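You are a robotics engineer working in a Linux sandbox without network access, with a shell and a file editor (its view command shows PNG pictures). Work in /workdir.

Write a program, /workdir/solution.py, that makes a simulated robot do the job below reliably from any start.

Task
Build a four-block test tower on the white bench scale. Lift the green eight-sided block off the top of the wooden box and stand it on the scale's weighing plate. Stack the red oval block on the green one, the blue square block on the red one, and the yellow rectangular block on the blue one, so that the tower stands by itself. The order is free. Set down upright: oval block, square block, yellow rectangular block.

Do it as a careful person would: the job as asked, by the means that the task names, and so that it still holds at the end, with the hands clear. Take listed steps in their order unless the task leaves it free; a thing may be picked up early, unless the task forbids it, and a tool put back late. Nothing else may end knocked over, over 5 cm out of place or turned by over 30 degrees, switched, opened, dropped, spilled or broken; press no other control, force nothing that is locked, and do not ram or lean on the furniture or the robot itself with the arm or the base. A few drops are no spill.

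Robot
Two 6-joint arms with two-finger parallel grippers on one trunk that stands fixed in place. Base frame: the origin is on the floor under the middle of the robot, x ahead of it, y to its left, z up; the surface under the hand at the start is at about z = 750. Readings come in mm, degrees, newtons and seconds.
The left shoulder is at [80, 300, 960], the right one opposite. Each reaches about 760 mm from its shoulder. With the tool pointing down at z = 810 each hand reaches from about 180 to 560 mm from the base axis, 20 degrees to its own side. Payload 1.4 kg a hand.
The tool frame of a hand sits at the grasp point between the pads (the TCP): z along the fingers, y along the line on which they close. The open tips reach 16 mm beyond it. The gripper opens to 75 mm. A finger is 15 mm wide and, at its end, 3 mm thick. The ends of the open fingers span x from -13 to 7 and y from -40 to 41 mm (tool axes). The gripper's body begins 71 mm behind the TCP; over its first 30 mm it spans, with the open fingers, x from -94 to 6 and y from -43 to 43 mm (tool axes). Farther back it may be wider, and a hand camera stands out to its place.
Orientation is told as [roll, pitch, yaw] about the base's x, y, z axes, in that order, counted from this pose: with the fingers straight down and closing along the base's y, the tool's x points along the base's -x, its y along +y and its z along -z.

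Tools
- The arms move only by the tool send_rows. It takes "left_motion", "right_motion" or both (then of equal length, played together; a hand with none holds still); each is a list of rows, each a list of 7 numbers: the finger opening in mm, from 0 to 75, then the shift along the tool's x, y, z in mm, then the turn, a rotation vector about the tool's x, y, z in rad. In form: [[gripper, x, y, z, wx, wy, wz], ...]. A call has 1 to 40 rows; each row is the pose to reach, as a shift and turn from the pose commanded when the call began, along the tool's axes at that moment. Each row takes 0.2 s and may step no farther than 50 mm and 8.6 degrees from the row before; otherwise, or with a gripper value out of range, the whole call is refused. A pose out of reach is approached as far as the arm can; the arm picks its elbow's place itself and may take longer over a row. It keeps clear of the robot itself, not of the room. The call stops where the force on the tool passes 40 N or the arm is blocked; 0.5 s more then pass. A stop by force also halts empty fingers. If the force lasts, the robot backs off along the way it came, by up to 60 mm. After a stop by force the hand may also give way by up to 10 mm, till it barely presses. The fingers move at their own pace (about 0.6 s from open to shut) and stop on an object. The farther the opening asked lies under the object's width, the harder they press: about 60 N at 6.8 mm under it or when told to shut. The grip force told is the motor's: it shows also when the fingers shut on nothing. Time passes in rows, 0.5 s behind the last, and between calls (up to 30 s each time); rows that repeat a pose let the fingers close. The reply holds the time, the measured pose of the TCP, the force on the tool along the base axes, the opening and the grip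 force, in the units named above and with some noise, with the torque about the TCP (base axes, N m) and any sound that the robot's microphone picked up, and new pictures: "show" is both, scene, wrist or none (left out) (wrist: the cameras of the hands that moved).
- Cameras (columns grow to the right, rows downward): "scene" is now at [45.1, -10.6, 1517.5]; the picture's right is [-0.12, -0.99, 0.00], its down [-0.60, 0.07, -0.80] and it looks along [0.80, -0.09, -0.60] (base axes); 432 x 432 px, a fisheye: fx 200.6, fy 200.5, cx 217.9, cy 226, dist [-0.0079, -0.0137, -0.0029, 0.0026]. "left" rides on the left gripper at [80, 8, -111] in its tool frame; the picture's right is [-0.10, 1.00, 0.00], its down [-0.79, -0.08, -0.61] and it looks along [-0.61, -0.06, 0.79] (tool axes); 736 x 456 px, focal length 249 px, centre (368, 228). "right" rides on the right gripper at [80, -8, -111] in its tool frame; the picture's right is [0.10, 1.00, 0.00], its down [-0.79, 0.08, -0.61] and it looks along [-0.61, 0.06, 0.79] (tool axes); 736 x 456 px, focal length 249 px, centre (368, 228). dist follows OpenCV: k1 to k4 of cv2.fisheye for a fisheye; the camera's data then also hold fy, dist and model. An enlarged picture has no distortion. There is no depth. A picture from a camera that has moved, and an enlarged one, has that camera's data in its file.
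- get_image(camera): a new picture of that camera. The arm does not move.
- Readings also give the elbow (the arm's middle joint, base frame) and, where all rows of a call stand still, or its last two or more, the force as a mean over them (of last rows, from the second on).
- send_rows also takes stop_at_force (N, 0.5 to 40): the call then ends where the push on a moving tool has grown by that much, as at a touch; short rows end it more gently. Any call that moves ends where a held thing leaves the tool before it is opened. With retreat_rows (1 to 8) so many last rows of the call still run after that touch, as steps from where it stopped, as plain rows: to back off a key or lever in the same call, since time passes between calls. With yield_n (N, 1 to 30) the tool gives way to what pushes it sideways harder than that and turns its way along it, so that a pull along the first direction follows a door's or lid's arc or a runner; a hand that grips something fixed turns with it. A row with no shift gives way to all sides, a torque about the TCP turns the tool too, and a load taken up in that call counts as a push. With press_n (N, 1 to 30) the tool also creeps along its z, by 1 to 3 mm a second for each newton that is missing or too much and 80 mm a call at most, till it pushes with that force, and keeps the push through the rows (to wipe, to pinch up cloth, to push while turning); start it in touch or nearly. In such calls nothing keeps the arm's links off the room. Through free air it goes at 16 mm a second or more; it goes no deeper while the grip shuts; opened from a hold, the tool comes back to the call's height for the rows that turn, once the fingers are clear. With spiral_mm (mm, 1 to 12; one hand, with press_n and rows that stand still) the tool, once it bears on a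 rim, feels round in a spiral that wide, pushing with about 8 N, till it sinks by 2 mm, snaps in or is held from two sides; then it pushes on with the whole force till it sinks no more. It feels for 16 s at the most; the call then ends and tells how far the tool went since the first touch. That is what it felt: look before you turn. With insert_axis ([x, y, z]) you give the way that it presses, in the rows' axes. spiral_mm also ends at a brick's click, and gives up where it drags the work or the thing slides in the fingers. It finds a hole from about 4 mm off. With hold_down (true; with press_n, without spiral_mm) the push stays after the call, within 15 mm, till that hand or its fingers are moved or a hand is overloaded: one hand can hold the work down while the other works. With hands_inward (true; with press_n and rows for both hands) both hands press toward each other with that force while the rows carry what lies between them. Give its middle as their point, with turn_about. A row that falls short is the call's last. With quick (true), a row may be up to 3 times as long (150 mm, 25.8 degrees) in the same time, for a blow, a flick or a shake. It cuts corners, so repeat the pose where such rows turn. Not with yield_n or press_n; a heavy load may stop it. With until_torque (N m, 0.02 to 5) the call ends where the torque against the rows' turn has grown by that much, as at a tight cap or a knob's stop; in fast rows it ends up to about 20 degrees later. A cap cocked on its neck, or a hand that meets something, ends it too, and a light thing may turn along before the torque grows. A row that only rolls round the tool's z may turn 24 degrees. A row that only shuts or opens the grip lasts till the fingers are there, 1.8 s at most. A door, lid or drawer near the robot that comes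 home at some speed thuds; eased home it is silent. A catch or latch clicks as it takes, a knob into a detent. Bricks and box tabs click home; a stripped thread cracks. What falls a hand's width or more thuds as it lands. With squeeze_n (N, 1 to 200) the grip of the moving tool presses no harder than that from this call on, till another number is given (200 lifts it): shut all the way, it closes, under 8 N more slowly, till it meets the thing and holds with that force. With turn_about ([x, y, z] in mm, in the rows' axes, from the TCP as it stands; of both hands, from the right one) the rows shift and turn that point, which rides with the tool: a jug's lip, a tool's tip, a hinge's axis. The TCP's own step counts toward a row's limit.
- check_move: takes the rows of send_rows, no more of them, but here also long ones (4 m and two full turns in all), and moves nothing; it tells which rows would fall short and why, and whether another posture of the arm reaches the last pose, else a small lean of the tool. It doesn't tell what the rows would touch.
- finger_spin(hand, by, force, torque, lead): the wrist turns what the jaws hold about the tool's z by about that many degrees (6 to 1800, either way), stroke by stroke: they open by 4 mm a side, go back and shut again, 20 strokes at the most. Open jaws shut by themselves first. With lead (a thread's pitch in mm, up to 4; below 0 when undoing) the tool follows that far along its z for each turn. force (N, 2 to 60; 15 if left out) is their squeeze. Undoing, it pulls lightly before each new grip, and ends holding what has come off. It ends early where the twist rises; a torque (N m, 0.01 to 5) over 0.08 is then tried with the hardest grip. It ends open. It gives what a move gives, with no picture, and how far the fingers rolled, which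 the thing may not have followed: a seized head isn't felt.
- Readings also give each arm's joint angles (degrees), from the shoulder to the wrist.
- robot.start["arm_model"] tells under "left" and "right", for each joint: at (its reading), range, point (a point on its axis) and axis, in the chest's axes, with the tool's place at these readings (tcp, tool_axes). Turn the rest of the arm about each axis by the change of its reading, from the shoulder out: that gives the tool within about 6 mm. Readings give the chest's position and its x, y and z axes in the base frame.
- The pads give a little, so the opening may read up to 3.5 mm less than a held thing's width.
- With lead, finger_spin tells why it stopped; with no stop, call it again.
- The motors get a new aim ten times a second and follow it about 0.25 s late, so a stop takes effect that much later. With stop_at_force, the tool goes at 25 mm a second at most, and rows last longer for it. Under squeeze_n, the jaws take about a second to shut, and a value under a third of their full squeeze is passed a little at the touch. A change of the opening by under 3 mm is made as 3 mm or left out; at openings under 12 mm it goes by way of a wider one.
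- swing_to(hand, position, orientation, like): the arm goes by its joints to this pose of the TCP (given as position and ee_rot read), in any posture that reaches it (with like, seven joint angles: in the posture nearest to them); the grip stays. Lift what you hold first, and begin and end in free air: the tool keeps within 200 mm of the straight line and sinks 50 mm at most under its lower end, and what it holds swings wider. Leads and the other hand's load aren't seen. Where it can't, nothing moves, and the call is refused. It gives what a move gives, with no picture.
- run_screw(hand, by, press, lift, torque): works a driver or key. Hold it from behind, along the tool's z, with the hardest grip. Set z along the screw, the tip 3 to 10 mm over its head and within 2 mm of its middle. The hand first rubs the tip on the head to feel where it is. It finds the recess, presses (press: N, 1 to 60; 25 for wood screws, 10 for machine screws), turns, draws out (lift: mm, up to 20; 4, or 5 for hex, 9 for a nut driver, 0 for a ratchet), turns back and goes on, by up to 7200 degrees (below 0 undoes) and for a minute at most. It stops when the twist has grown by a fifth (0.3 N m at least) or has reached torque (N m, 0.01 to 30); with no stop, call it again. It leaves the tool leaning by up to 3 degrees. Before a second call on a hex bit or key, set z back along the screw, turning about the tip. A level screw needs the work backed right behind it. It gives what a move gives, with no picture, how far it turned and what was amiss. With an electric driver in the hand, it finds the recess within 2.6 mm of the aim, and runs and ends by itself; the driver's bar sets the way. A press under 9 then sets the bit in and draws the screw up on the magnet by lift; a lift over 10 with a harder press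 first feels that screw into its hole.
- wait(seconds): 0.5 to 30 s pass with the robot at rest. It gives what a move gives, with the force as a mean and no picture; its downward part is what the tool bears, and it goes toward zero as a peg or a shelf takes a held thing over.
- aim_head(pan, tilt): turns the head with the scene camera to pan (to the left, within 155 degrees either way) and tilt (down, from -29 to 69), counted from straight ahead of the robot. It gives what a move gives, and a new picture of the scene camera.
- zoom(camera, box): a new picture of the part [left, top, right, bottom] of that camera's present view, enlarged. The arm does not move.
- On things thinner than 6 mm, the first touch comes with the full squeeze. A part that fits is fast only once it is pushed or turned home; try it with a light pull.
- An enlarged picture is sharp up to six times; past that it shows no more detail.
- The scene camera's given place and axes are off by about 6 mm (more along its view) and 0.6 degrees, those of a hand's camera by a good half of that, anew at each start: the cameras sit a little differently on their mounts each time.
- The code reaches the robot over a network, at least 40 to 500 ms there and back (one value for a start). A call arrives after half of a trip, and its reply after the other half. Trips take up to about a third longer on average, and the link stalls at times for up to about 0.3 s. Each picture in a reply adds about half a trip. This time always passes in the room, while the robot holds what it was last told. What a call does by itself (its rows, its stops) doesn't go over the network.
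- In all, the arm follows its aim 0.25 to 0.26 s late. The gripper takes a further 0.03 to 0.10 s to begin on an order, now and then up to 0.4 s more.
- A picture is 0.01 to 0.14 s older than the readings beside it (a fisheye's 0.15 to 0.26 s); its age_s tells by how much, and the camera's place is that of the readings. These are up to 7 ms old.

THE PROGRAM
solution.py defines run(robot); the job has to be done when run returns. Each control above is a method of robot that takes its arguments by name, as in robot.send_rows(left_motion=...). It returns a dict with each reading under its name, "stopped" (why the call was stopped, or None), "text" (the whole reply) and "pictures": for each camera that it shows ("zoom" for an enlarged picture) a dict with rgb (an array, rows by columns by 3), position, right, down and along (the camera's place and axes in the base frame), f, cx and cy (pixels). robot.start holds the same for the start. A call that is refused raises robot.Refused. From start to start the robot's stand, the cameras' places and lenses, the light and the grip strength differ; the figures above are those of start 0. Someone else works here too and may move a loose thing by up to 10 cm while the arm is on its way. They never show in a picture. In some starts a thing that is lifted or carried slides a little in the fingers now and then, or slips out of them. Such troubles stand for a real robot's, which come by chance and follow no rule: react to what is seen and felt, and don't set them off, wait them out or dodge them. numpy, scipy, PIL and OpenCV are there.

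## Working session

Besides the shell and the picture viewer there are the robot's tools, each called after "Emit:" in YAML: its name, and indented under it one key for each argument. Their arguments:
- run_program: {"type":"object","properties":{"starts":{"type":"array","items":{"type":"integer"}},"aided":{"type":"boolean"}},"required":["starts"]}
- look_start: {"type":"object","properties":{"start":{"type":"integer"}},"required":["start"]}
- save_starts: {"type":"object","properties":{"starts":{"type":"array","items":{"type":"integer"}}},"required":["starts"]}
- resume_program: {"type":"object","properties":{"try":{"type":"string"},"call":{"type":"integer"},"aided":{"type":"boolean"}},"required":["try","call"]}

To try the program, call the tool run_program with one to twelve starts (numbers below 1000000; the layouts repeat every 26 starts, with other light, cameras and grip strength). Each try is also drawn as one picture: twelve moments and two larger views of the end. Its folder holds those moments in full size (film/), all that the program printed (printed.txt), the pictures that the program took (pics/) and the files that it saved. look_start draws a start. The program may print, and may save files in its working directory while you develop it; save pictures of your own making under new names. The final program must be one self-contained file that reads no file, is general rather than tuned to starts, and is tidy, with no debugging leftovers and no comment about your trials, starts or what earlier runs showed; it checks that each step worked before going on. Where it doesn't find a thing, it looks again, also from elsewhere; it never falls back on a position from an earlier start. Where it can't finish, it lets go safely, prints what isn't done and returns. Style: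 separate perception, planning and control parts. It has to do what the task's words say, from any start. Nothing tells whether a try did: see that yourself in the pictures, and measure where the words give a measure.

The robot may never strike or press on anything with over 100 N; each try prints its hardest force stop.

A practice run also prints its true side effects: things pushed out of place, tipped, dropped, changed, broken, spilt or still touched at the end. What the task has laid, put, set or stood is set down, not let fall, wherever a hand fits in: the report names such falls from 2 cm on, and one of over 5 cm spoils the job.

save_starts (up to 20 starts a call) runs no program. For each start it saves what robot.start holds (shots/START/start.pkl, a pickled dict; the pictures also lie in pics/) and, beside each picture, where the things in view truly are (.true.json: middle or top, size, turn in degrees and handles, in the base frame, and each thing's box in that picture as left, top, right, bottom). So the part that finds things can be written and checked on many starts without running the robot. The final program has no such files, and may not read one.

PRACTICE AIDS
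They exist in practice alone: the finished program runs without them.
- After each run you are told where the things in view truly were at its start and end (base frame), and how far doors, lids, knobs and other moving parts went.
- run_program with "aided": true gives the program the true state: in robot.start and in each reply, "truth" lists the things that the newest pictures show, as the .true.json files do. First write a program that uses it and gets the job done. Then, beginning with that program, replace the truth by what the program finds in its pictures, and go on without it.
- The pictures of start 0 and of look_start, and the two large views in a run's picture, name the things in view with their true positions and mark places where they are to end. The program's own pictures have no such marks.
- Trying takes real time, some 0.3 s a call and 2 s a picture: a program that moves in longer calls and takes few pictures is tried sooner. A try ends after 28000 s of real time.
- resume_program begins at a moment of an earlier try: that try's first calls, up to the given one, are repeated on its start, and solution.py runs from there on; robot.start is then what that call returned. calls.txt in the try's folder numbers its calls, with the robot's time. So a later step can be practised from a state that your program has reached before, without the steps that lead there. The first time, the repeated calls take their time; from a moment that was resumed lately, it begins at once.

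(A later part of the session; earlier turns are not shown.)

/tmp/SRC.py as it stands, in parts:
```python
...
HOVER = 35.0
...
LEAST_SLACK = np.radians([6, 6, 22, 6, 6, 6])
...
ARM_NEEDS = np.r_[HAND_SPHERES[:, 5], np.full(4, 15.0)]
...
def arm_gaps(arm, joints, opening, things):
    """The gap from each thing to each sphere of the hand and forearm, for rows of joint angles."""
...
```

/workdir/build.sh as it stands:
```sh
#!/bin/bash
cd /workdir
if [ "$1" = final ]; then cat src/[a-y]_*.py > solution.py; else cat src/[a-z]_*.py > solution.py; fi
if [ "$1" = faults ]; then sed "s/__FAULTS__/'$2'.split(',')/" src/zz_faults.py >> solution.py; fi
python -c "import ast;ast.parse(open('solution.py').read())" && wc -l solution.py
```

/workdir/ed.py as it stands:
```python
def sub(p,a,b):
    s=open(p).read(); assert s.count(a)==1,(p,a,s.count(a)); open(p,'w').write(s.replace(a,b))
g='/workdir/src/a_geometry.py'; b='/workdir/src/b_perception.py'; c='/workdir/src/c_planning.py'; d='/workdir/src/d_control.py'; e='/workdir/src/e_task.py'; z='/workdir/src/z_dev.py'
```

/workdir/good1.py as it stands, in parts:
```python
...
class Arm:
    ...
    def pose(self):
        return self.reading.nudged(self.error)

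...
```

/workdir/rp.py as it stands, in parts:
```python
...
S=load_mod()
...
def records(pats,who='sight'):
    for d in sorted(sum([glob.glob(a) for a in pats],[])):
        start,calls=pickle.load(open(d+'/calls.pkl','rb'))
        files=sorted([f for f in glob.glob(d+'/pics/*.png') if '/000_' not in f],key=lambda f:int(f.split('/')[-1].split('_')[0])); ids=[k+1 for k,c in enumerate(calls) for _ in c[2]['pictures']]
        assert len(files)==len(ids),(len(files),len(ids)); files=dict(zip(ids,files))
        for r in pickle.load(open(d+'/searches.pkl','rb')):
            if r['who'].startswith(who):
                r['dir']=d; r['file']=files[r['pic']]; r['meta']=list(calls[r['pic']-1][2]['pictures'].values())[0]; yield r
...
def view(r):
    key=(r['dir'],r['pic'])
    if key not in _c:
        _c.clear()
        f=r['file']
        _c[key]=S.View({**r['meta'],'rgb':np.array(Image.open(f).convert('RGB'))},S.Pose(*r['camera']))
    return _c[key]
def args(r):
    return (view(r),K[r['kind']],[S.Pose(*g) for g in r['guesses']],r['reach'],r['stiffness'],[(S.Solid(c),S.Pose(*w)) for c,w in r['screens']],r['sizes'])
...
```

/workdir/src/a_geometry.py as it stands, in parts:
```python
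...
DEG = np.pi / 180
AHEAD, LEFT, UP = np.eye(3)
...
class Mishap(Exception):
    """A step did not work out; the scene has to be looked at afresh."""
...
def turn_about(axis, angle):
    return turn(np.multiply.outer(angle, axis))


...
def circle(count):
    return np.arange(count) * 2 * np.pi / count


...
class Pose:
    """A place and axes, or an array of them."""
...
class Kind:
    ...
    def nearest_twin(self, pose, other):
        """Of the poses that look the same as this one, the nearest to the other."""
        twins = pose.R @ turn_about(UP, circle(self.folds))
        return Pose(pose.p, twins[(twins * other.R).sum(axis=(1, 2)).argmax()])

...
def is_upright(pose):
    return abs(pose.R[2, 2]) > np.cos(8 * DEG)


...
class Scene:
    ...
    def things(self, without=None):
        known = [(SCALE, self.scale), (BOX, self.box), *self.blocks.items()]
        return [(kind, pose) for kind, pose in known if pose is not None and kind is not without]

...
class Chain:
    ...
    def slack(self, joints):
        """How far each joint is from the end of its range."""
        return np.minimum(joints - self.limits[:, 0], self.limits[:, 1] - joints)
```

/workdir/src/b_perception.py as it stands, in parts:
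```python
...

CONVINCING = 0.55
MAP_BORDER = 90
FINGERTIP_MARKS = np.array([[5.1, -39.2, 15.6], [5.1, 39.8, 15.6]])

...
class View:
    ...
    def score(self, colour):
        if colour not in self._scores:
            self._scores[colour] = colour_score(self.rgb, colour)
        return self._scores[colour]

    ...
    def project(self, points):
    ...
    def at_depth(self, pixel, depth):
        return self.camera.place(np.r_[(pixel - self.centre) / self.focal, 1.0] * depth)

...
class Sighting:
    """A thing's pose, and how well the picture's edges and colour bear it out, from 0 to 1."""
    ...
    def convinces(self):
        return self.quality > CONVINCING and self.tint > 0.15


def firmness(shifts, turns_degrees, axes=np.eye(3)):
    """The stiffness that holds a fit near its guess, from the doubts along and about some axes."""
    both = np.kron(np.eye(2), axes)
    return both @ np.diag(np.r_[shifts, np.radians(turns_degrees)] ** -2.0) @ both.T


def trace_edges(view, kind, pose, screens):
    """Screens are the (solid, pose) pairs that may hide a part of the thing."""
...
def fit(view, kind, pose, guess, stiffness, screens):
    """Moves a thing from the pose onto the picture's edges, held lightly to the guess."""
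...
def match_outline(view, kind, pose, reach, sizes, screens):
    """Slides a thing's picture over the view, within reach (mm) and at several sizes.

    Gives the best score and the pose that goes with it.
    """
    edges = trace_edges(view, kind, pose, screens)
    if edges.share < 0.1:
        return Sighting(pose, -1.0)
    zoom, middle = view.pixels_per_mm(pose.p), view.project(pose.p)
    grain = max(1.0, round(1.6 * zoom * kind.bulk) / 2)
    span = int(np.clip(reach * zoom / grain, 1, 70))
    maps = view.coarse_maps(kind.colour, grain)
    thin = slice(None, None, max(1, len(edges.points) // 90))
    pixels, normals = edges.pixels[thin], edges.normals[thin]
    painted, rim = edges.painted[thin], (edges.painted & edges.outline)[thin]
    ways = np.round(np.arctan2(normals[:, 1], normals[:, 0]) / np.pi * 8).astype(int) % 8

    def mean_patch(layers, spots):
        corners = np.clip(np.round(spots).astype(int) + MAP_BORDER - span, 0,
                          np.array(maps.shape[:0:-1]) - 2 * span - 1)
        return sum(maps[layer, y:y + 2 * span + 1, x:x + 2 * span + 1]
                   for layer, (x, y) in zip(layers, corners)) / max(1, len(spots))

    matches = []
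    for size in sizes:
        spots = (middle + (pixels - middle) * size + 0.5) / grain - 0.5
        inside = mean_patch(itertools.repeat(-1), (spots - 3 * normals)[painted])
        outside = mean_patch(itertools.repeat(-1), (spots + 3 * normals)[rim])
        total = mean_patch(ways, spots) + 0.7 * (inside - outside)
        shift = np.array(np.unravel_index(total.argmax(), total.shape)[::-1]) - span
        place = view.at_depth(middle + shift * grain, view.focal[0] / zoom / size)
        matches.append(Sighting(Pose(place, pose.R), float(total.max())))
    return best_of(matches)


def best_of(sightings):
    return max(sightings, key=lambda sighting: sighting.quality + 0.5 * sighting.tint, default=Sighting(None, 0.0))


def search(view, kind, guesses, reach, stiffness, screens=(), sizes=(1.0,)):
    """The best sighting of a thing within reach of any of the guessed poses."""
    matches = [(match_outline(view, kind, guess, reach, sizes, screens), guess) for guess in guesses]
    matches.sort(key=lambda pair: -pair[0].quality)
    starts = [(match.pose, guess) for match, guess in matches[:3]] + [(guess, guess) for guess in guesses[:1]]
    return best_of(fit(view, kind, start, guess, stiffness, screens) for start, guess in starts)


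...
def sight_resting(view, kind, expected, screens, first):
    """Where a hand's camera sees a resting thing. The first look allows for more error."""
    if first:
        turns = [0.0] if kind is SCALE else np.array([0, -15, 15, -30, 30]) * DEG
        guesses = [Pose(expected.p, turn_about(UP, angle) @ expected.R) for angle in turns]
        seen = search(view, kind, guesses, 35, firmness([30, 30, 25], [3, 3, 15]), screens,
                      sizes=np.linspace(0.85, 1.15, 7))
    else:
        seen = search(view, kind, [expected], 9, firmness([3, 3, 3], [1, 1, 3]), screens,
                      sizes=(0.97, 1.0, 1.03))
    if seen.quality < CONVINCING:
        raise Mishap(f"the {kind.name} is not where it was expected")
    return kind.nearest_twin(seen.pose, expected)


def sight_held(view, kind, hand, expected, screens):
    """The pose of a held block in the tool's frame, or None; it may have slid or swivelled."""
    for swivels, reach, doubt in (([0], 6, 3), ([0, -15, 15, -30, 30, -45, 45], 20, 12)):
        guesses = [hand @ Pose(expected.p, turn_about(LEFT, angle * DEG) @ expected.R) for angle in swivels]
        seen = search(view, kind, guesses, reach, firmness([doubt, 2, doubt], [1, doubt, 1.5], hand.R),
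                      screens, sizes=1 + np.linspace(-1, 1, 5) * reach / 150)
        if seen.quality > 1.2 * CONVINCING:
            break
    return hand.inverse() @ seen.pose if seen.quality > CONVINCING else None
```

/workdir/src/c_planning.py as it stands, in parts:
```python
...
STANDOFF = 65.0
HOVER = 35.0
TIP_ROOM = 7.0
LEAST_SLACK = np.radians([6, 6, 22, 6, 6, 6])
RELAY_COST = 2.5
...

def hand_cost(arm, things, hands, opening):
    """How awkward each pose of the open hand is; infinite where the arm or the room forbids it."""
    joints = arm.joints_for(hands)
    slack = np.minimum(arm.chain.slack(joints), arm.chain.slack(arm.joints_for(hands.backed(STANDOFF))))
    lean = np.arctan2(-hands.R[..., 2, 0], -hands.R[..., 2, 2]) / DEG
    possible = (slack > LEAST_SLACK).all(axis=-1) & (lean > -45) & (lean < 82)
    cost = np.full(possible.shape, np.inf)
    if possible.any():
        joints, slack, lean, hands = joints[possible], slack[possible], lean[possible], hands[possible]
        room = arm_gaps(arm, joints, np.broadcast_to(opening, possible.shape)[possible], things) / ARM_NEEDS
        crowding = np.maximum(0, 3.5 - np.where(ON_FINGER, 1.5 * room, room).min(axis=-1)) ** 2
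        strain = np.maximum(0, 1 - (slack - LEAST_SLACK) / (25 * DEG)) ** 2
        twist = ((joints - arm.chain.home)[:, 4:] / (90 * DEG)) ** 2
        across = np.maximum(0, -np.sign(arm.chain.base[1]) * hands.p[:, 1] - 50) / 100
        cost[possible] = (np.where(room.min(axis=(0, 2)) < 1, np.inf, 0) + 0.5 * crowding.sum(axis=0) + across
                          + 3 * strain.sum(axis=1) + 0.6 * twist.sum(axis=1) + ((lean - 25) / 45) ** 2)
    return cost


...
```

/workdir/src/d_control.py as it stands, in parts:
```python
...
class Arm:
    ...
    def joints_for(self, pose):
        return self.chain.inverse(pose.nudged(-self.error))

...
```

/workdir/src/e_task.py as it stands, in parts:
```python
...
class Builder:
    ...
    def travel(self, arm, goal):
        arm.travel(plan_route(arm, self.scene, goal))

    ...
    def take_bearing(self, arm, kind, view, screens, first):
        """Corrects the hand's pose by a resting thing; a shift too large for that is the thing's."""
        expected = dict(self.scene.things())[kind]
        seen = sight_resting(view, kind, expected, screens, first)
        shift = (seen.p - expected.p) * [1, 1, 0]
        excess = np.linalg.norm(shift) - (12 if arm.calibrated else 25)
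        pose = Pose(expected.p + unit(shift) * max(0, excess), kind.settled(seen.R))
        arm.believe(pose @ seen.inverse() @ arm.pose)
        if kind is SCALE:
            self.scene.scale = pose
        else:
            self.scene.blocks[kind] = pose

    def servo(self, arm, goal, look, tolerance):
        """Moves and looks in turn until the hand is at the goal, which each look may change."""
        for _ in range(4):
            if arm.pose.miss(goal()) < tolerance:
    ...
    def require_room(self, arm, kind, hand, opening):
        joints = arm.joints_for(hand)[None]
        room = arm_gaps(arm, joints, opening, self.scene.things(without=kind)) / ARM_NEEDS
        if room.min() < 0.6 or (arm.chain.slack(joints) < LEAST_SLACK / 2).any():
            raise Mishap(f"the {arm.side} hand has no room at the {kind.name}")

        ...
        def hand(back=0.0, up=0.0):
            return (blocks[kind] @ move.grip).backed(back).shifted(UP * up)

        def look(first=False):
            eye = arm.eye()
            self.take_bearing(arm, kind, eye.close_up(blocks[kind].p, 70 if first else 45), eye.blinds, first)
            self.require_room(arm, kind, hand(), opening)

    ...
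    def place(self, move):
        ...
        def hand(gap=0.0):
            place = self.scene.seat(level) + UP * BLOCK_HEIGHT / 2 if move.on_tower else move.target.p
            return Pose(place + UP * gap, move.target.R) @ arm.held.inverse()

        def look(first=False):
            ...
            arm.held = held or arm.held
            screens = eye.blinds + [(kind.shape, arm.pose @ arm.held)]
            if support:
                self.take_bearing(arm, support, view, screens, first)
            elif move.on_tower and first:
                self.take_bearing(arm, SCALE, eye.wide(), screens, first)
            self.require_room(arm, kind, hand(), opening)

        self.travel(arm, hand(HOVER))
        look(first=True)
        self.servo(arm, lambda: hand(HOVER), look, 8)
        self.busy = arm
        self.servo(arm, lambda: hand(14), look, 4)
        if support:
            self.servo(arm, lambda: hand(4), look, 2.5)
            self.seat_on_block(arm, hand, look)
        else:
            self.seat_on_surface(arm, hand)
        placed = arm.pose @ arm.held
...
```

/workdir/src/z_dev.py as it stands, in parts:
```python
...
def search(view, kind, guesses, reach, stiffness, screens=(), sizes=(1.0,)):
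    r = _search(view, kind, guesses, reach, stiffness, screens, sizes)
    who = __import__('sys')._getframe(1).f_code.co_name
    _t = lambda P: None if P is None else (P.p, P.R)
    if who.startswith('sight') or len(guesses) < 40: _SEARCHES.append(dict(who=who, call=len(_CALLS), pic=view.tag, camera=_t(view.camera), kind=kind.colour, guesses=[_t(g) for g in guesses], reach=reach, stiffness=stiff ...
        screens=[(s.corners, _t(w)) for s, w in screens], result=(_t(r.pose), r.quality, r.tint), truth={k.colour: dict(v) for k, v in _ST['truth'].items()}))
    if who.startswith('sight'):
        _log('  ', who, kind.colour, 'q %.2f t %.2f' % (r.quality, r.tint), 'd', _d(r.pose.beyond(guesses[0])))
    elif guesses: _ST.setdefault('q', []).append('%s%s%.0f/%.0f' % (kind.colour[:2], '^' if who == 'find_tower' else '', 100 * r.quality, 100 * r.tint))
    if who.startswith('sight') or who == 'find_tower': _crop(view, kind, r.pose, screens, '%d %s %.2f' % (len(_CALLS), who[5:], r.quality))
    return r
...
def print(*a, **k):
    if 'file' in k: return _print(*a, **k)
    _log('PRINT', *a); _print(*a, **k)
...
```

View /workdir/o.png

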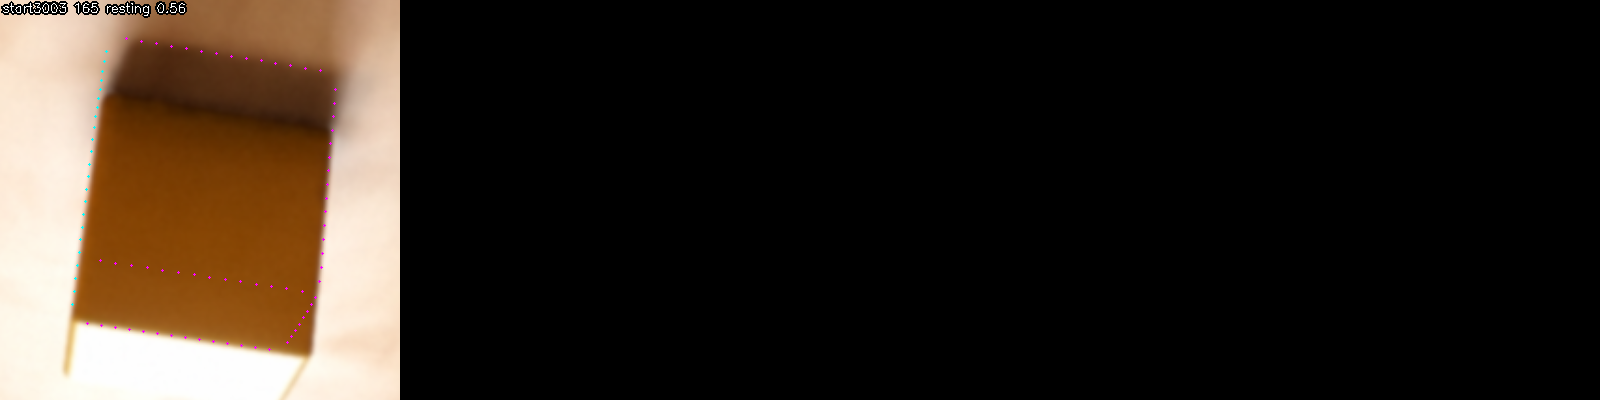

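```bash
cd /workdir && cat > t15.py <<'EOF'
from rp import *
for r in records(['runs/008_start3003']):
    if r['call']==165:
        view_,kind,guesses,reach,stiff,screens,sizes=args(r)
        print(r['who'],len(guesses),reach,'recorded',r['result'][0][0],r['result'][1:])
        matches=[(S.match_outline(view_,kind,g,reach,sizes,screens),g) for g in guesses]
        for m,g in matches:
            f=S.fit(view_,kind,m.pose,g,stiff,screens)
            print('%.2f'%m.quality,m.pose.p,'->',f.pose.p,'%.2f %.2f'%(f.quality,f.tint))
        f=S.fit(view_,kind,guesses[0],guesses[0],stiff,screens); print(guesses[0].p,f.pose.p,f.quality,f.tint)
        im=view_.rgb.astype(np.uint8)[:,:,::-1]; sc=(view_.score('yellow')*255).astype(np.uint8)
        cv2.imwrite('o.png',np.hstack([im,np.dstack([sc]*3)]))
EOF
python t15.py; diff <(sed -n '/^def match_outline/,/^def search/p' good1.py) <(sed -n '/^def match_outline/,/^def search/p' src/b_perception.py)
```

```text
sight_resting 5 35 recorded [387.6 212.2 774.3] (0.8531750991735797, 0.3766806721687317)
0.85 [386.  214.  761.9] -> [387.6 209.2 765.3] 0.56 0.43
0.72 [386.7 214.2 762.8] -> [387.8 208.4 765.8] 0.56 0.41
0.71 [385.1 214.2 763.4] -> [387.6 209.2 765.3] 0.54 0.43
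0.68 [384.5 225.1 758.1] -> [384.2 227.2 756.1] 0.29 0.44
0.64 [384.6 224.9 757.2] -> [384.1 228.  754.9] 0.27 0.45
[399.3 205.7 770. ] [397.4 207.5 765.6] 0.24898475449846327 0.3560001588753023
14c14,15
<     pixels, normals, on_rim = edges.pixels[thin], edges.normals[thin], edges.rim[thin]
---
>     pixels, normals = edges.pixels[thin], edges.normals[thin]
>     painted, rim = edges.painted[thin], (edges.painted & edges.outline)[thin]
26,27c27,29
<         rim, out, tints = spots[on_rim], 3 * normals[on_rim], np.full(on_rim.sum(), -1)
<         total = mean_patch(ways, spots) + 0.7 * (mean_patch(tints, rim - out) - mean_patch(tints, rim + out))
---
>         inside = mean_patch(itertools.repeat(-1), (spots - 3 * normals)[painted])
>         outside = mean_patch(itertools.repeat(-1), (spots + 3 * normals)[rim])
>         total = mean_patch(ways, spots) + 0.7 * (inside - outside)
35c37
<     return max(sightings, key=lambda sighting: sighting.quality, default=Sighting(None, 0.0))
---
>     return max(sightings, key=lambda sighting: sighting.quality + 0.5 * sighting.tint, default=Sighting(None, 0.0))
```

View /workdir/o.png

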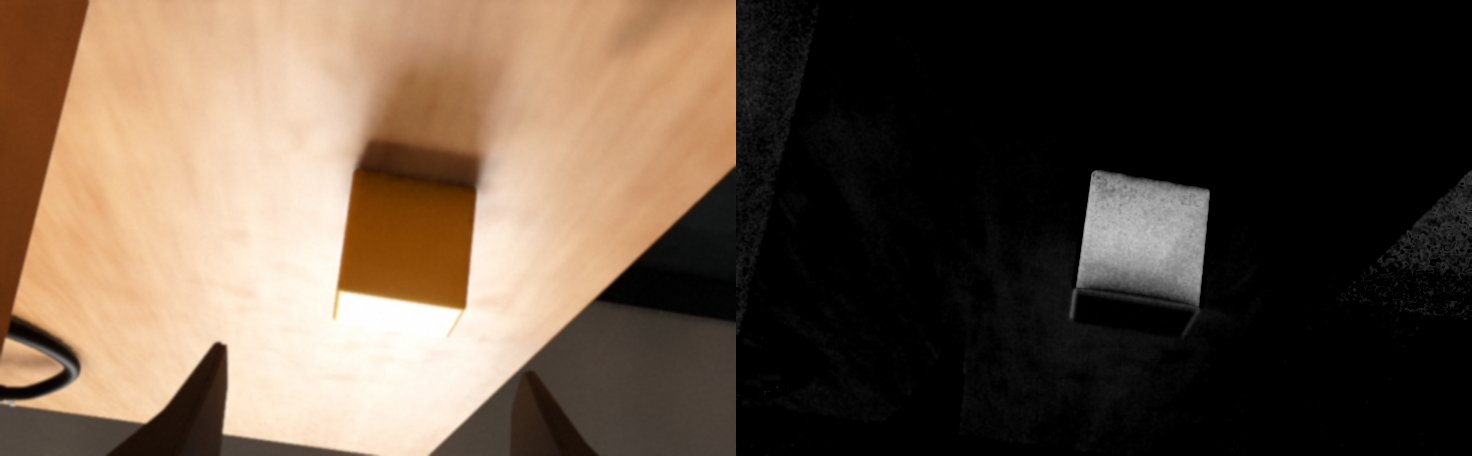

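```bash
cd /workdir && cat > e1.py <<'EOF'
from ed import *
sub(b,'''    Gives the best score and the pose that goes with it.
    """
    edges = trace_edges(view, kind, pose, screens)
    if edges.share < 0.1:
        return Sighting(pose, -1.0)
''','''    Gives the two best matches that lie apart, the better one first.
    """
    edges = trace_edges(view, kind, pose, screens)
    if edges.share < 0.1:
        return [Sighting(pose, -1.0)]
''')
sub(b,'''    matches = []
    for size in sizes:
        spots = (middle + (pixels - middle) * size + 0.5) / grain - 0.5
        inside = mean_patch(itertools.repeat(-1), (spots - 3 * normals)[painted])
        outside = mean_patch(itertools.repeat(-1), (spots + 3 * normals)[rim])
        total = mean_patch(ways, spots) + 0.7 * (inside - outside)
        shift = np.array(np.unravel_index(total.argmax(), total.shape)[::-1]) - span
        place = view.at_depth(middle + shift * grain, view.focal[0] / zoom / size)
        matches.append(Sighting(Pose(place, pose.R), float(total.max())))
    return best_of(matches)
''','''    def scores(size):
        spots = (middle + (pixels - middle) * size + 0.5) / grain - 0.5
        inside = mean_patch(itertools.repeat(-1), (spots - 3 * normals)[painted])
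        outside = mean_patch(itertools.repeat(-1), (spots + 3 * normals)[rim])
        return mean_patch(ways, spots) + 0.7 * (inside - outside)

    totals, matches = np.array([scores(size) for size in sizes]), []
    for _ in range(2):
        k, y, x = np.unravel_index(totals.argmax(), totals.shape)
        place = view.at_depth(middle + (np.array([x, y]) - span) * grain, view.focal[0] / zoom / sizes[k])
        matches.append(Sighting(Pose(place, pose.R), float(totals[k, y, x])))
        totals[:, max(0, y - 5):y + 6, max(0, x - 5):x + 6] = -1
    return matches
''')
sub(b,'''    matches.sort(key=lambda pair: -pair[0].quality)
    starts = [(match.pose, guess) for match, guess in matches[:3]] + [(guess, guess) for guess in guesses[:1]]
''','''    matches.sort(key=lambda pair: -pair[0][0].quality)
    starts = [(match.pose, guess) for found, guess in matches[:3] for match in found]
    starts += [(guess, guess) for guess in guesses[:1]]
''')
EOF
python e1.py && python t12.py 'runs/007_*,runs/008_*' && python t12.py 'runs/009_*,runs/010_*'
```

```text
('hel', 'blue') 122 q min 0.81 p5 0.90 med 0.99
('hel', 'green') 76 q min 0.84 p5 0.89 med 0.95
('hel', 'red') 105 q min 0.88 p5 0.91 med 0.94
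('hel', 'yellow') 97 q min 0.67 p5 0.78 med 0.92
('res', 'blue') 217 q min 0.90 p5 0.93 med 1.00
('res', 'green') 141 q min 0.81 p5 0.86 med 0.94
('res', 'red') 206 q min 0.75 p5 0.83 med 0.92
('res', 'white') 76 q min 0.72 p5 0.83 med 1.00
('res', 'yellow') 86 q min 0.83 p5 0.93 med 0.98
red 51 mean [-1.8 -0.5  0.7 -0.2] sd [1.  0.5 0.6 0.5] max [3.9 2.1 1.9 1.8]
blue 61 mean [ 2.   0.2 -0.3 -1.8] sd [1.6 1.4 0.9 1.5] max [5.8 4.  1.8 5.5]
yellow 58 mean [-0.4  0.1 -0.  -1.3] sd [2.4 1.1 1.5 2.6] max [6.8 3.1 3.3 9.5]
start10 171 blue [ 5.  -3.6  1.5] | start10 173 blue [ 5.5 -3.3  0.9] | start10 175 blue [ 5.5 -4.   1.5] | start5 197 hel yellow 0.67 | start5 200 yellow [ 5.1  2.8 -2.2] | start5 203 yellow [ 6.8  3.1 -3.1] | start5 205 yellow [ 5.8  1.5 -2.8] | start7 172 blue [ 4.6 -1.5 -1.6] | start3003 153 blue [ 5.8 -0.5 -0.6] | start3003 184 yellow [ 7.8  3.7 -2.6] | start3003 187 yellow [ 6.   2.7 -2. ] | start3003 189 yellow [ 6.3  3.1 -3.3] | start3003 192 yellow [ 4.7  2.  -3.1]
139 s
('hel', 'blue') 99 q min 0.57 p5 0.91 med 0.98
('hel', 'green') 31 q min 0.62 p5 0.91 med 0.95
('hel', 'red') 88 q min 0.50 p5 0.87 med 0.94
('hel', 'yellow') 70 q min 0.81 p5 0.84 med 0.93
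('res', 'blue') 182 q min 0.25 p5 0.92 med 1.00
('res', 'green') 115 q min 0.85 p5 0.89 med 0.94
('res', 'red') 168 q min 0.71 p5 0.84 med 0.92
('res', 'white') 13 q min 0.86 p5 0.88 med 1.00
('res', 'yellow') 67 q min 0.31 p5 0.94 med 0.98
red 15 mean [-1.3 -0.   0.9  0.4] sd [0.8 0.3 1.1 1.8] max [2.6 0.8 4.5 6.9]
blue 20 mean [ 4.7  4.  -2.1 -2.6] sd [5.7 5.4 2.5 2.4] max [21.  18.6  8.   7.8]
yellow 16 mean [ 0.3 -0.  -0.6 -0.4] sd [1.1 0.5 0.8 1.7] max [2.7 1.1 1.6 4.5]
start200 29 hel green 0.62 | start200 117 res blue 0.25 | start200 150 res blue 0.34 | start201 62 hel red 0.50 | start201 115 res blue 0.42 | start201 167 hel blue 0.57 | start201 199 blue [ 6.6  6.8 -4.1] | start201 201 blue [ 6.9  7.3 -5.1] | start201 203 blue [ 9.5 10.  -5.3] | start201 205 blue [13.5 13.1 -5.8] | start201 207 blue [16.5 13.9 -6.6] | start201 209 blue [21.  18.6 -8. ] | start202 94 hel red 0.58 | start203 112 hel red 0.63 | start204 118 hel blue 0.66 | start204 189 res yellow 0.31
119 s
```

```bash
cd /workdir && cat > t16.py <<'EOF'
from rp import *
ims=[]; prev=None; shares=[]
for r in records(sys.argv[1].split(',')):
    if r['who']=='sight_resting' and r['reach']>20 and prev is not None and prev['who']=='sight_held' and prev['call']==r['call'] and r['kind']!='white':
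        v,kind,g,_,_,scr,_=args(r); pose=S.Pose(*r['result'][0]); e=S.trace_edges(v,kind,pose,scr)
        im=v.rgb.astype(np.uint8)[:,:,::-1].copy()
        for p in e.pixels: cv2.circle(im,(int(p[0]),int(p[1])),2,(255,0,255),-1)
        im=cv2.resize(im,(368,228)); cv2.putText(im,'%s %d %.2f sh %.2f'%(r['dir'][9:],r['call'],r['result'][1],e.share),(2,12),0,0.45,(255,255,255),1); ims.append(im)
        shares.append((r['kind'],round(e.share,2),v.project(pose.place(kind.shape.corners))[:,1].min().round()))
    prev=r
print(shares)
n=4; M=np.zeros((-(-len(ims)//n)*228,n*368,3),np.uint8)
for k,im in enumerate(ims): M[k//n*228:k//n*228+228,k%n*368:k%n*368+368]=im
cv2.imwrite('o.png',M)
EOF
python t16.py 'runs/009_start10[1-4],runs/010_start201'
```

```text
[('green', 0.91, np.float64(109.0)), ('red', 1.0, np.float64(3.0)), ('blue', 1.0, np.float64(60.0)), ('green', 1.0, np.float64(110.0)), ('red', 0.94, np.float64(-1.0)), ('blue', 1.0, np.float64(91.0)), ('green', 0.98, np.float64(102.0)), ('red', 1.0, np.float64(10.0)), ('blue', 1.0, np.float64(85.0)), ('green', 1.0, np.float64(73.0)), ('red', 0.89, np.float64(-10.0)), ('blue', 1.0, np.float64(67.0)), ('green', 1.0, np.float64(94.0)), ('red', 0.81, np.float64(-29.0)), ('red', 1.0, np.float64(5.0)), ('blue', 1.0, np.float64(53.0))]
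```

View /workdir/o.png

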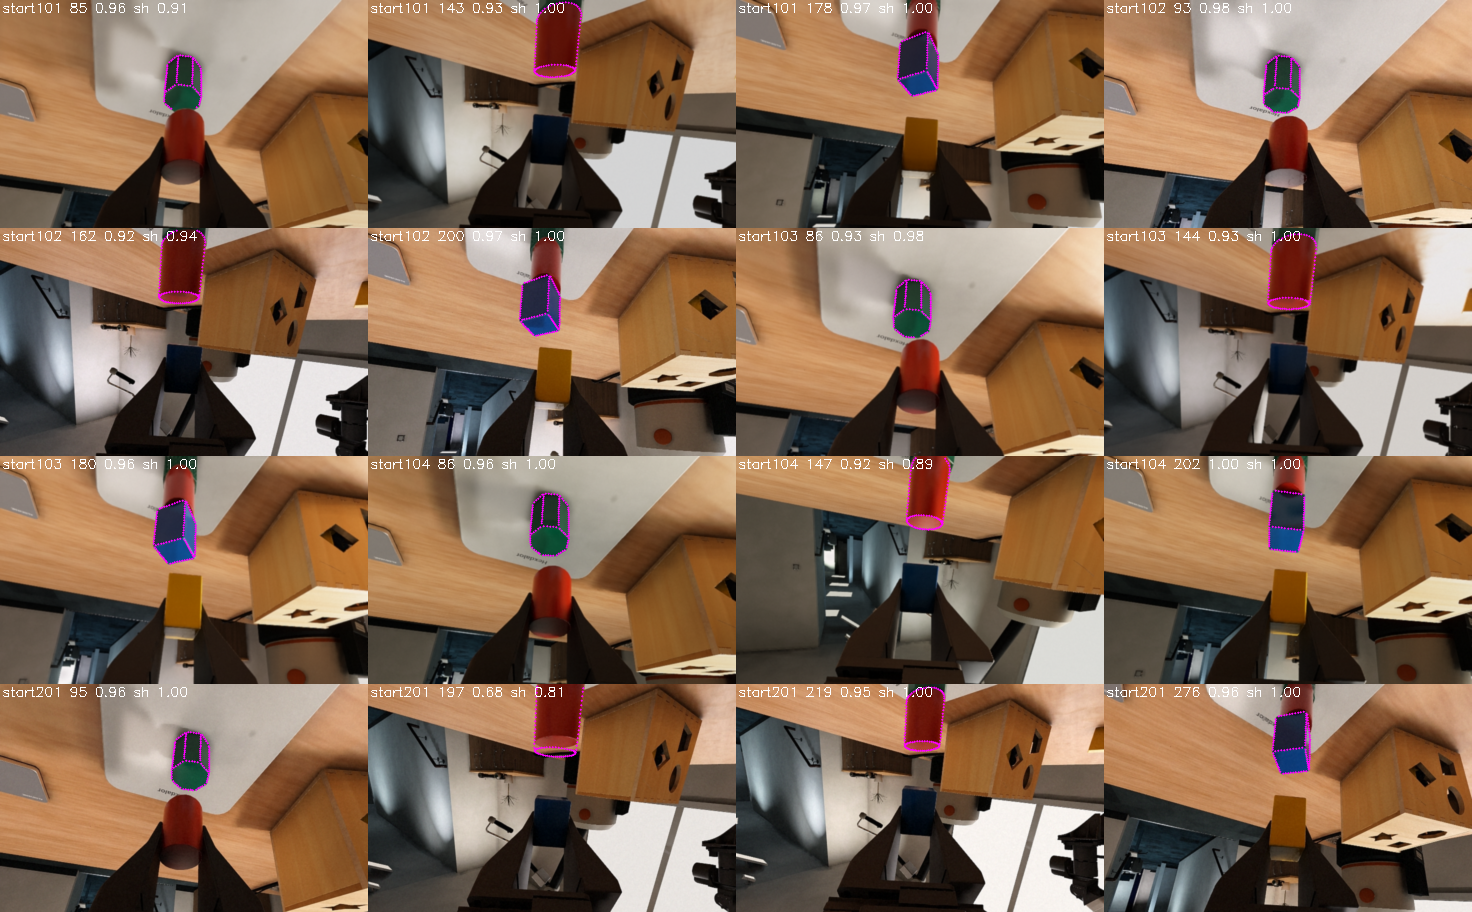

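```bash
cd /workdir && cat > e2.py <<'EOF'
from ed import *
sub(b,'''    for swivels, reach, doubt in (([0], 6, 3), ([0, -15, 15, -30, 30, -45, 45], 20, 12)):
        guesses = [hand @ Pose(expected.p, turn_about(LEFT, angle * DEG) @ expected.R) for angle in swivels]
        seen = search(view, kind, guesses, reach, firmness([doubt, 2, doubt], [1, doubt, 1.5], hand.R),
                      screens, sizes=1 + np.linspace(-1, 1, 5) * reach / 150)
        if seen.quality > 1.2 * CONVINCING:
            break
    return''','''    def sight_within(swivels, reach, doubt):
        guesses = [hand @ Pose(expected.p, turn_about(LEFT, angle * DEG) @ expected.R) for angle in swivels]
        return search(view, kind, guesses, reach, firmness([doubt, 2, doubt], [1, doubt, 1.5], hand.R),
                      screens, sizes=1 + np.linspace(-1, 1, 5) * reach / 150)

    seen = sight_within([0], 6, 3)
    if seen.quality < BEYOND_DOUBT:
        shifted = sight_within([0, -15, 15, -30, 30, -45, 45], 20, 12)
        seen = shifted if shifted.quality > seen.quality + 0.08 else seen
    return''')
sub(b,'''CONVINCING = 0.55
''','''CONVINCING = 0.55
BEYOND_DOUBT = 0.8
''')
sub(c,'''def hand_cost(arm''','''def has_room(arm, things, hand, opening):
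    """Whether the hand can be at a pose that was planned and has since been corrected."""
    joints = arm.joints_for(hand)[None]
    return ((arm_gaps(arm, joints, opening, things) > 0.6 * ARM_NEEDS).all()
            and (arm.chain.slack(joints) > LEAST_SLACK / 2).all())


def hand_cost(arm''')
sub(e,'''        joints = arm.joints_for(hand)[None]
        room = arm_gaps(arm, joints, opening, self.scene.things(without=kind)) / ARM_NEEDS
        if room.min() < 0.6 or (arm.chain.slack(joints) < LEAST_SLACK / 2).any():
            raise''','''        if not has_room(arm, self.scene.things(without=kind), hand, opening):
            raise''')
sub(e,'''        self.travel(arm, hand(HOVER))
        look(first=True)
''','''        lookout = hand(HOVER).shifted(-SHORT_OF_TOWER * hand().R[:, 2] * [1, 1, 0])
        roomy = support and has_room(arm, self.scene.things(), lookout, opening)
        self.travel(arm, lookout if roomy else hand(HOVER))
        look(first=True)
''')
sub(c,'''HOVER = 35.0
''','''HOVER = 35.0
SHORT_OF_TOWER = 30.0
''')
sub(z,'''who[5:], r.quality))''','''who[5:], r.quality))''')
EOF
python e2.py; sed -i "s/who = __import__('sys')._getframe(1).f_code.co_name/who = __import__('sys')._getframe(1).f_code.co_name.replace('sight_within', 'sight_held')/" src/z_dev.py; cat t9.py | head -60; ls shots | tr '\n' ' '
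```

```text
from dv import *
import S
_s=S.search
def srch(view,kind,*a,**k):
    r=_s(view,kind,*a,**k);Q.append(round(r.quality,2));return r
S.search=srch
class FE:
    blinds=[]
    def __init__(s,views): s.views=views
    def close_up(s,p,r): return min(s.views,key=lambda v:np.linalg.norm(v.project(p)-v.size/2))
ims=[]
for s in [0,1,2,3,5,6]:
    l=pickle.load(open(f'runs/004_start{s}/log.pkl','rb'));T=truths(s)
    pic=lambda e:e[4]['pictures']['zoom']
    ov=[View(pic(e),camera_of(pic(e))) for e in l if e[0]=='over'][0]
    eye=FE([View(pic(e),camera_of(pic(e))) for e in l if e[0].startswith('sz')])
    sc=Scene();t=time.time();Q=[]
    sc.box=find_furnishing(ov,BOX,None,[]);sc.scale=find_furnishing(ov,SCALE,None,[])
    print(s,'furn %.1fs'%(time.time()-t),Q,[(p.p-T[k].p,int(yaw(p)-yaw(T[k]))) for k,p in sc.things()])
    t=time.time()
    for k in BLOCKS:
        Q=[];p=find_block(eye,ov,k,sc)
        if p: sc.blocks[k]=p
        print("   ",k.colour,len(colour_peaks(ov,k)),Q,None if p is None else (p.p-T[k].p,int(yaw(p)),int(is_upright(p))))
    sp,fe=map_bare_table(ov,sc,None);print('   %.1fs'%(time.time()-t),len(sp),fe)
    im=draw(ov,sc.things())
    for u in ov.project(sp): cv2.circle(im,tuple(int(x) for x in u),2,(0,0,0),-1)
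    ims.append(im)
tile(ims,3,'pics/m.png')
sh=[]
for s in range(40):
    st=pickle.load(open(f'shots/{s}/start.pkl','rb'))
    for side in ('left','right'):
        h=Pose(np.array(st[side+'_position']),rpy(st[side+'_ee_rot']));p=st['pictures'][side]
        sh.append(calibrated_mount(p,h).p-(h.inverse()@camera_of(p)).p)
sh=np.array(sh);print('fallback',np.nonzero(~sh.any(1))[0],sh.mean(0),sh.std(0),np.abs(sh).max(0))
0 1 10 11 12 13 14 15 16 17 18 19 2 20 21 22 23 24 25 26 27 28 29 3 30 31 32 33 34 35 36 37 38 39 4 5 6 7 8 9 
```

```bash
cd /workdir && cat > t17.py <<'EOF'
from rp import *
import collections,time
t0=time.time(); n=0; Q=collections.defaultdict(list); odd=[]
for r in records(sys.argv[1].split(','),'find'):
    s=S.search(*args(r)); (p,R),q,t=r['result'] if r['result'][0] else ((None,None),0,0); n+=1
    was=q>0.55 and t>0.15
    if s.convinces(): Q[r['who'],r['kind']].append((s.quality,s.tint))
    if was!=s.convinces() or (was and (np.linalg.norm(p-s.pose.p)>6 or abs(q-s.quality)>0.1)): odd.append('%s %d %s %s %.2f/%.2f->%.2f/%.2f %s'%(r['dir'][9:],r['call'],r['who'][5:],r['kind'],q,t,s.quality,s.tint,(s.pose.p-p).round()))
for k,v in sorted(Q.items()): v=np.array(v); print(k,len(v),'q min %.2f p10 %.2f med %.2f | tint min %.2f med %.2f'%(v[:,0].min(),np.percentile(v[:,0],10),np.median(v[:,0]),v[:,1].min(),np.median(v[:,1])))
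print(n,len(odd)); print('\n'.join(odd[:40])); print('%.0f s'%(time.time()-t0))
EOF
python t17.py 'runs/009_*,runs/010_*'
```

```text
('find_block', 'blue') 136 q min 0.55 p10 0.62 med 0.90 | tint min 0.54 med 0.74
('find_block', 'green') 67 q min 0.55 p10 0.57 med 0.83 | tint min 0.34 med 0.85
('find_block', 'red') 40 q min 0.82 p10 0.83 med 0.87 | tint min 0.94 med 0.96
('find_block', 'yellow') 233 q min 0.55 p10 0.58 med 0.84 | tint min 0.54 med 0.73
('find_furnishing', 'white') 93 q min 0.96 p10 0.96 med 0.97 | tint min 0.73 med 0.98
('find_furnishing', 'wood') 93 q min 0.85 p10 0.87 med 0.93 | tint min 1.00 med 1.00
('find_tower', 'blue') 31 q min 0.84 p10 0.88 med 0.95 | tint min 0.64 med 0.94
('find_tower', 'green') 66 q min 0.81 p10 0.83 med 0.88 | tint min 0.37 med 0.53
('find_tower', 'red') 66 q min 0.74 p10 0.77 med 0.85 | tint min 0.43 med 0.87
('find_tower', 'yellow') 13 q min 0.83 p10 0.86 med 0.96 | tint min 0.80 med 0.86
1001 113
start101 10 block yellow 0.44/0.65->0.58/0.57 [-1. 12.  2.]
start101 41 block yellow 0.78/0.72->0.89/0.75 [-1. -0.  1.]
start101 41 block yellow 0.45/0.29->0.56/0.57 [ 4.  7. -7.]
start101 71 block yellow 0.43/0.30->0.55/0.57 [ 3.  7. -7.]
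start101 100 block yellow 0.78/0.73->0.89/0.76 [-0. -0.  1.]
start101 100 block yellow 0.47/0.65->0.58/0.58 [-2. 12.  3.]
start101 129 block yellow 0.78/0.73->0.91/0.76 [-0. -0.  1.]
start101 129 block yellow 0.76/0.73->0.86/0.77 [-1. -0.  2.]
start101 129 block yellow 0.44/0.63->0.60/0.58 [ 4. 15. -8.]
start101 157 block yellow 0.46/0.65->0.56/0.58 [-2. 12.  3.]
start102 10 block yellow 0.85/0.68->0.99/0.72 [-1. -0.  1.]
start102 10 block yellow 0.80/0.69->0.92/0.73 [-1. -0.  2.]
start102 10 block yellow 0.44/0.26->0.59/0.54 [ 3.  7. -7.]
start102 45 block yellow 0.84/0.69->0.98/0.72 [-1. -0.  1.]
start102 45 block yellow 0.78/0.70->0.91/0.73 [-1. -0.  2.]
start102 45 block yellow 0.44/0.26->0.59/0.54 [ 2.  7. -5.]
start102 76 block yellow 0.81/0.68->0.96/0.71 [-1. -0.  1.]
start102 76 block yellow 0.76/0.69->0.91/0.73 [-1. -0.  2.]
start102 76 block yellow 0.43/0.26->0.58/0.54 [ 3.  6. -6.]
start102 112 block yellow 0.43/0.26->0.59/0.54 [ 3.  7. -7.]
start102 145 block yellow 0.83/0.68->0.94/0.72 [-0. -0.  1.]
start102 145 block yellow 0.76/0.69->0.88/0.73 [-1. -0.  2.]
start102 145 block yellow 0.44/0.26->0.59/0.54 [ 3.  7. -6.]
start102 180 block yellow 0.85/0.68->0.95/0.71 [-1. -0.  1.]
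start102 180 block yellow 0.44/0.58->0.59/0.54 [ 4. 16. -8.]
start103 70 block blue 0.55/0.71->0.60/0.85 [ 5. -0.  2.]
start103 71 block yellow 0.94/0.67->0.84/0.71 [-1. -0.  1.]
start103 71 block yellow 0.93/0.68->0.82/0.72 [-1. -0.  2.]
start103 131 block blue 0.46/0.91->0.76/0.76 [-9.  5.  0.]
start103 132 block yellow 0.46/0.62->0.55/0.57 [-4. 13.  8.]
start103 160 tower blue 0.90/1.00->0.93/1.00 [-5.  2.  6.]
start104 10 block yellow 0.49/0.67->0.57/0.59 [ 0. 14. -0.]
start104 42 block yellow 0.50/0.66->0.58/0.59 [-1. 13.  1.]
start104 73 block yellow 0.97/0.75->0.86/0.77 [-1. -1.  1.]
start104 73 block yellow 0.98/0.75->0.87/0.78 [-1. -0.  1.]
start104 73 block yellow 0.50/0.67->0.57/0.59 [-1. 13.  0.]
start104 103 block yellow 0.51/0.66->0.57/0.59 [-1. 13.  1.]
start104 133 block yellow 0.97/0.75->0.86/0.77 [-1. -1.  2.]
start104 133 block yellow 0.50/0.67->0.57/0.59 [-1. 13.  1.]
start104 161 block yellow 0.97/0.74->0.87/0.77 [-1. -1.  1.]
155 s
```

```bash
cd /workdir && cat > t18.py <<'EOF'
from rp import *
out=[]
for r in records(sys.argv[1].split(',')):
    if r['who']=='sight_resting' and r['kind']=='yellow':
        v,kind,g,reach,st,scr,sizes=args(r)
        a=S.search(v,kind,g,reach,st,scr,sizes)
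        if a.quality<0.55: continue
        tw=S.Pose(a.pose.p,a.pose.R@S.turn_about(S.LEFT,np.pi/2))
        st2=S.firmness([8,8,8],[3,3,5])
        a2=S.fit(v,kind,a.pose,a.pose,st2,scr); b2=S.fit(v,kind,tw,tw,st2,scr)
        out.append('%s%s %.2f/%.2f'%('\n'+r['dir'][9:]+' ' if reach>20 else '',r['call'],a2.quality,b2.quality))
print(' '.join(out))
EOF
python t18.py 'runs/009_*,runs/008_*,runs/007_*'
```

```text
start10 187 0.97/0.92 189 0.99/0.91 192 0.94/0.84 194 0.99/0.93 
start11 170 0.94/0.82 173 0.98/0.85 177 0.99/0.84 179 0.99/0.86 
start4 186 0.99/0.99 189 0.97/0.99 191 0.98/0.95 
start4 212 0.93/0.81 216 0.98/0.95 218 0.98/0.88 220 0.97/0.93 
start5 183 1.00/0.87 187 1.00/0.57 189 1.00/0.59 
start6 198 0.97/0.96 202 0.99/0.94 205 0.98/0.94 208 0.98/0.95 211 0.97/0.95 
start7 188 0.97/0.95 191 0.98/0.91 193 0.99/0.92 197 0.97/0.91 
start8 179 0.96/0.96 181 0.99/0.98 183 0.98/0.97 185 0.98/0.94 
start8 206 0.96/0.94 208 1.00/0.91 212 1.00/0.88 214 0.99/0.89 
start9 168 0.98/0.98 170 0.99/0.99 174 0.95/0.94 176 1.00/0.94 
start9 199 0.97/0.97 201 0.97/0.97 203 0.99/0.90 206 0.96/0.94 208 0.98/0.92 
start1001 173 0.98/0.74 175 0.98/0.75 177 0.99/0.59 
start2002 193 0.96/0.91 195 0.96/0.98 197 1.00/0.97 
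start2002 218 0.90/0.82 221 0.98/0.83 223 0.98/0.86 
start3003 165 0.82/0.62 168 0.92/0.72 172 0.95/0.73 174 0.96/0.53 
start40004 160 0.99/0.99 164 1.00/0.99 166 0.98/0.97 
start40004 188 0.93/0.83 191 0.99/0.89 193 0.97/0.85 
start50005 187 0.97/0.94 191 0.97/0.97 195 0.99/0.78 197 0.95/0.91 
start600006 231 0.98/0.98 233 1.00/0.86 235 1.00/0.72 
start600006 256 0.97/0.84 259 0.99/0.92 261 0.99/0.90 263 0.98/0.85 
start700007 178 0.98/0.99 180 1.00/1.00 182 0.96/0.98 184 0.95/0.95 
start700007 208 0.94/0.94 210 0.99/0.98 212 0.96/0.91 214 0.94/0.92 
start800008 170 0.97/0.91 173 0.98/0.94 176 0.99/0.94 178 1.00/0.95 
start101 161 0.99/0.89 165 1.00/0.83 169 0.99/0.85 172 1.00/0.90 
start102 184 0.97/0.95 188 1.00/0.83 192 1.00/0.87 195 1.00/0.86 
start103 165 0.94/0.94 169 0.99/0.97 171 0.98/0.92 174 0.94/0.80 
start104 164 0.97/0.97 166 0.98/0.99 168 0.98/0.90 
start104 190 0.97/0.83 192 0.98/0.69 195 0.99/0.89 197 0.94/0.88 
start105 168 0.95/0.95 170 1.00/0.96 172 0.99/0.96 
start105 193 0.95/0.93 197 0.99/0.99 199 0.99/0.91 201 0.98/0.88 
start106 162 0.98/0.97 164 0.96/0.93 166 0.96/0.93 168 0.98/0.93 
start107 189 0.97/0.95 191 0.99/0.86 195 0.98/0.82 199 1.00/0.89 201 0.97/0.85 
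start108 180 0.95/0.98 183 0.99/0.99 186 1.00/0.97 
start108 208 0.97/0.89 211 0.97/0.98 213 0.98/0.91 215 0.97/0.83
```

```bash
cd /workdir && cat > e3.py <<'EOF'
from ed import *
sub(b,'''        raise Mishap(f"the {kind.name} is not where it was expected")
    return kind.nearest_twin(seen.pose, expected)
''','''        raise Mishap(f"the {kind.name} is not where it was expected")
    return likelier_attitude(view, kind, kind.nearest_twin(seen.pose, expected), screens)


def likelier_attitude(view, kind, pose, screens):
    """A block about as long as it is tall looks much the same tipped over; only a close look tells."""
    if abs(kind.shape.half[0] - kind.shape.half[2]) > 1.5:
        return pose
    same, tipped = (fit(view, kind, guess, guess, firmness([8, 8, 8], [3, 3, 5]), screens)
                    for guess in (pose, pose @ Pose(R=turn_about(LEFT, np.pi / 2))))
    return tipped.pose if tipped.quality > max(BEYOND_DOUBT, same.quality + 0.08) else pose
''')
sub(e,'''            self.scene.blocks[kind] = pose

''','''            self.scene.blocks[kind] = pose
        if is_upright(pose) != is_upright(expected):
            raise Mishap(f"the {kind.name} rests on another side than it seemed to")

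''')
EOF
python e3.py; ./build.sh faults carry,late
```

```text
1605 solution.py
```

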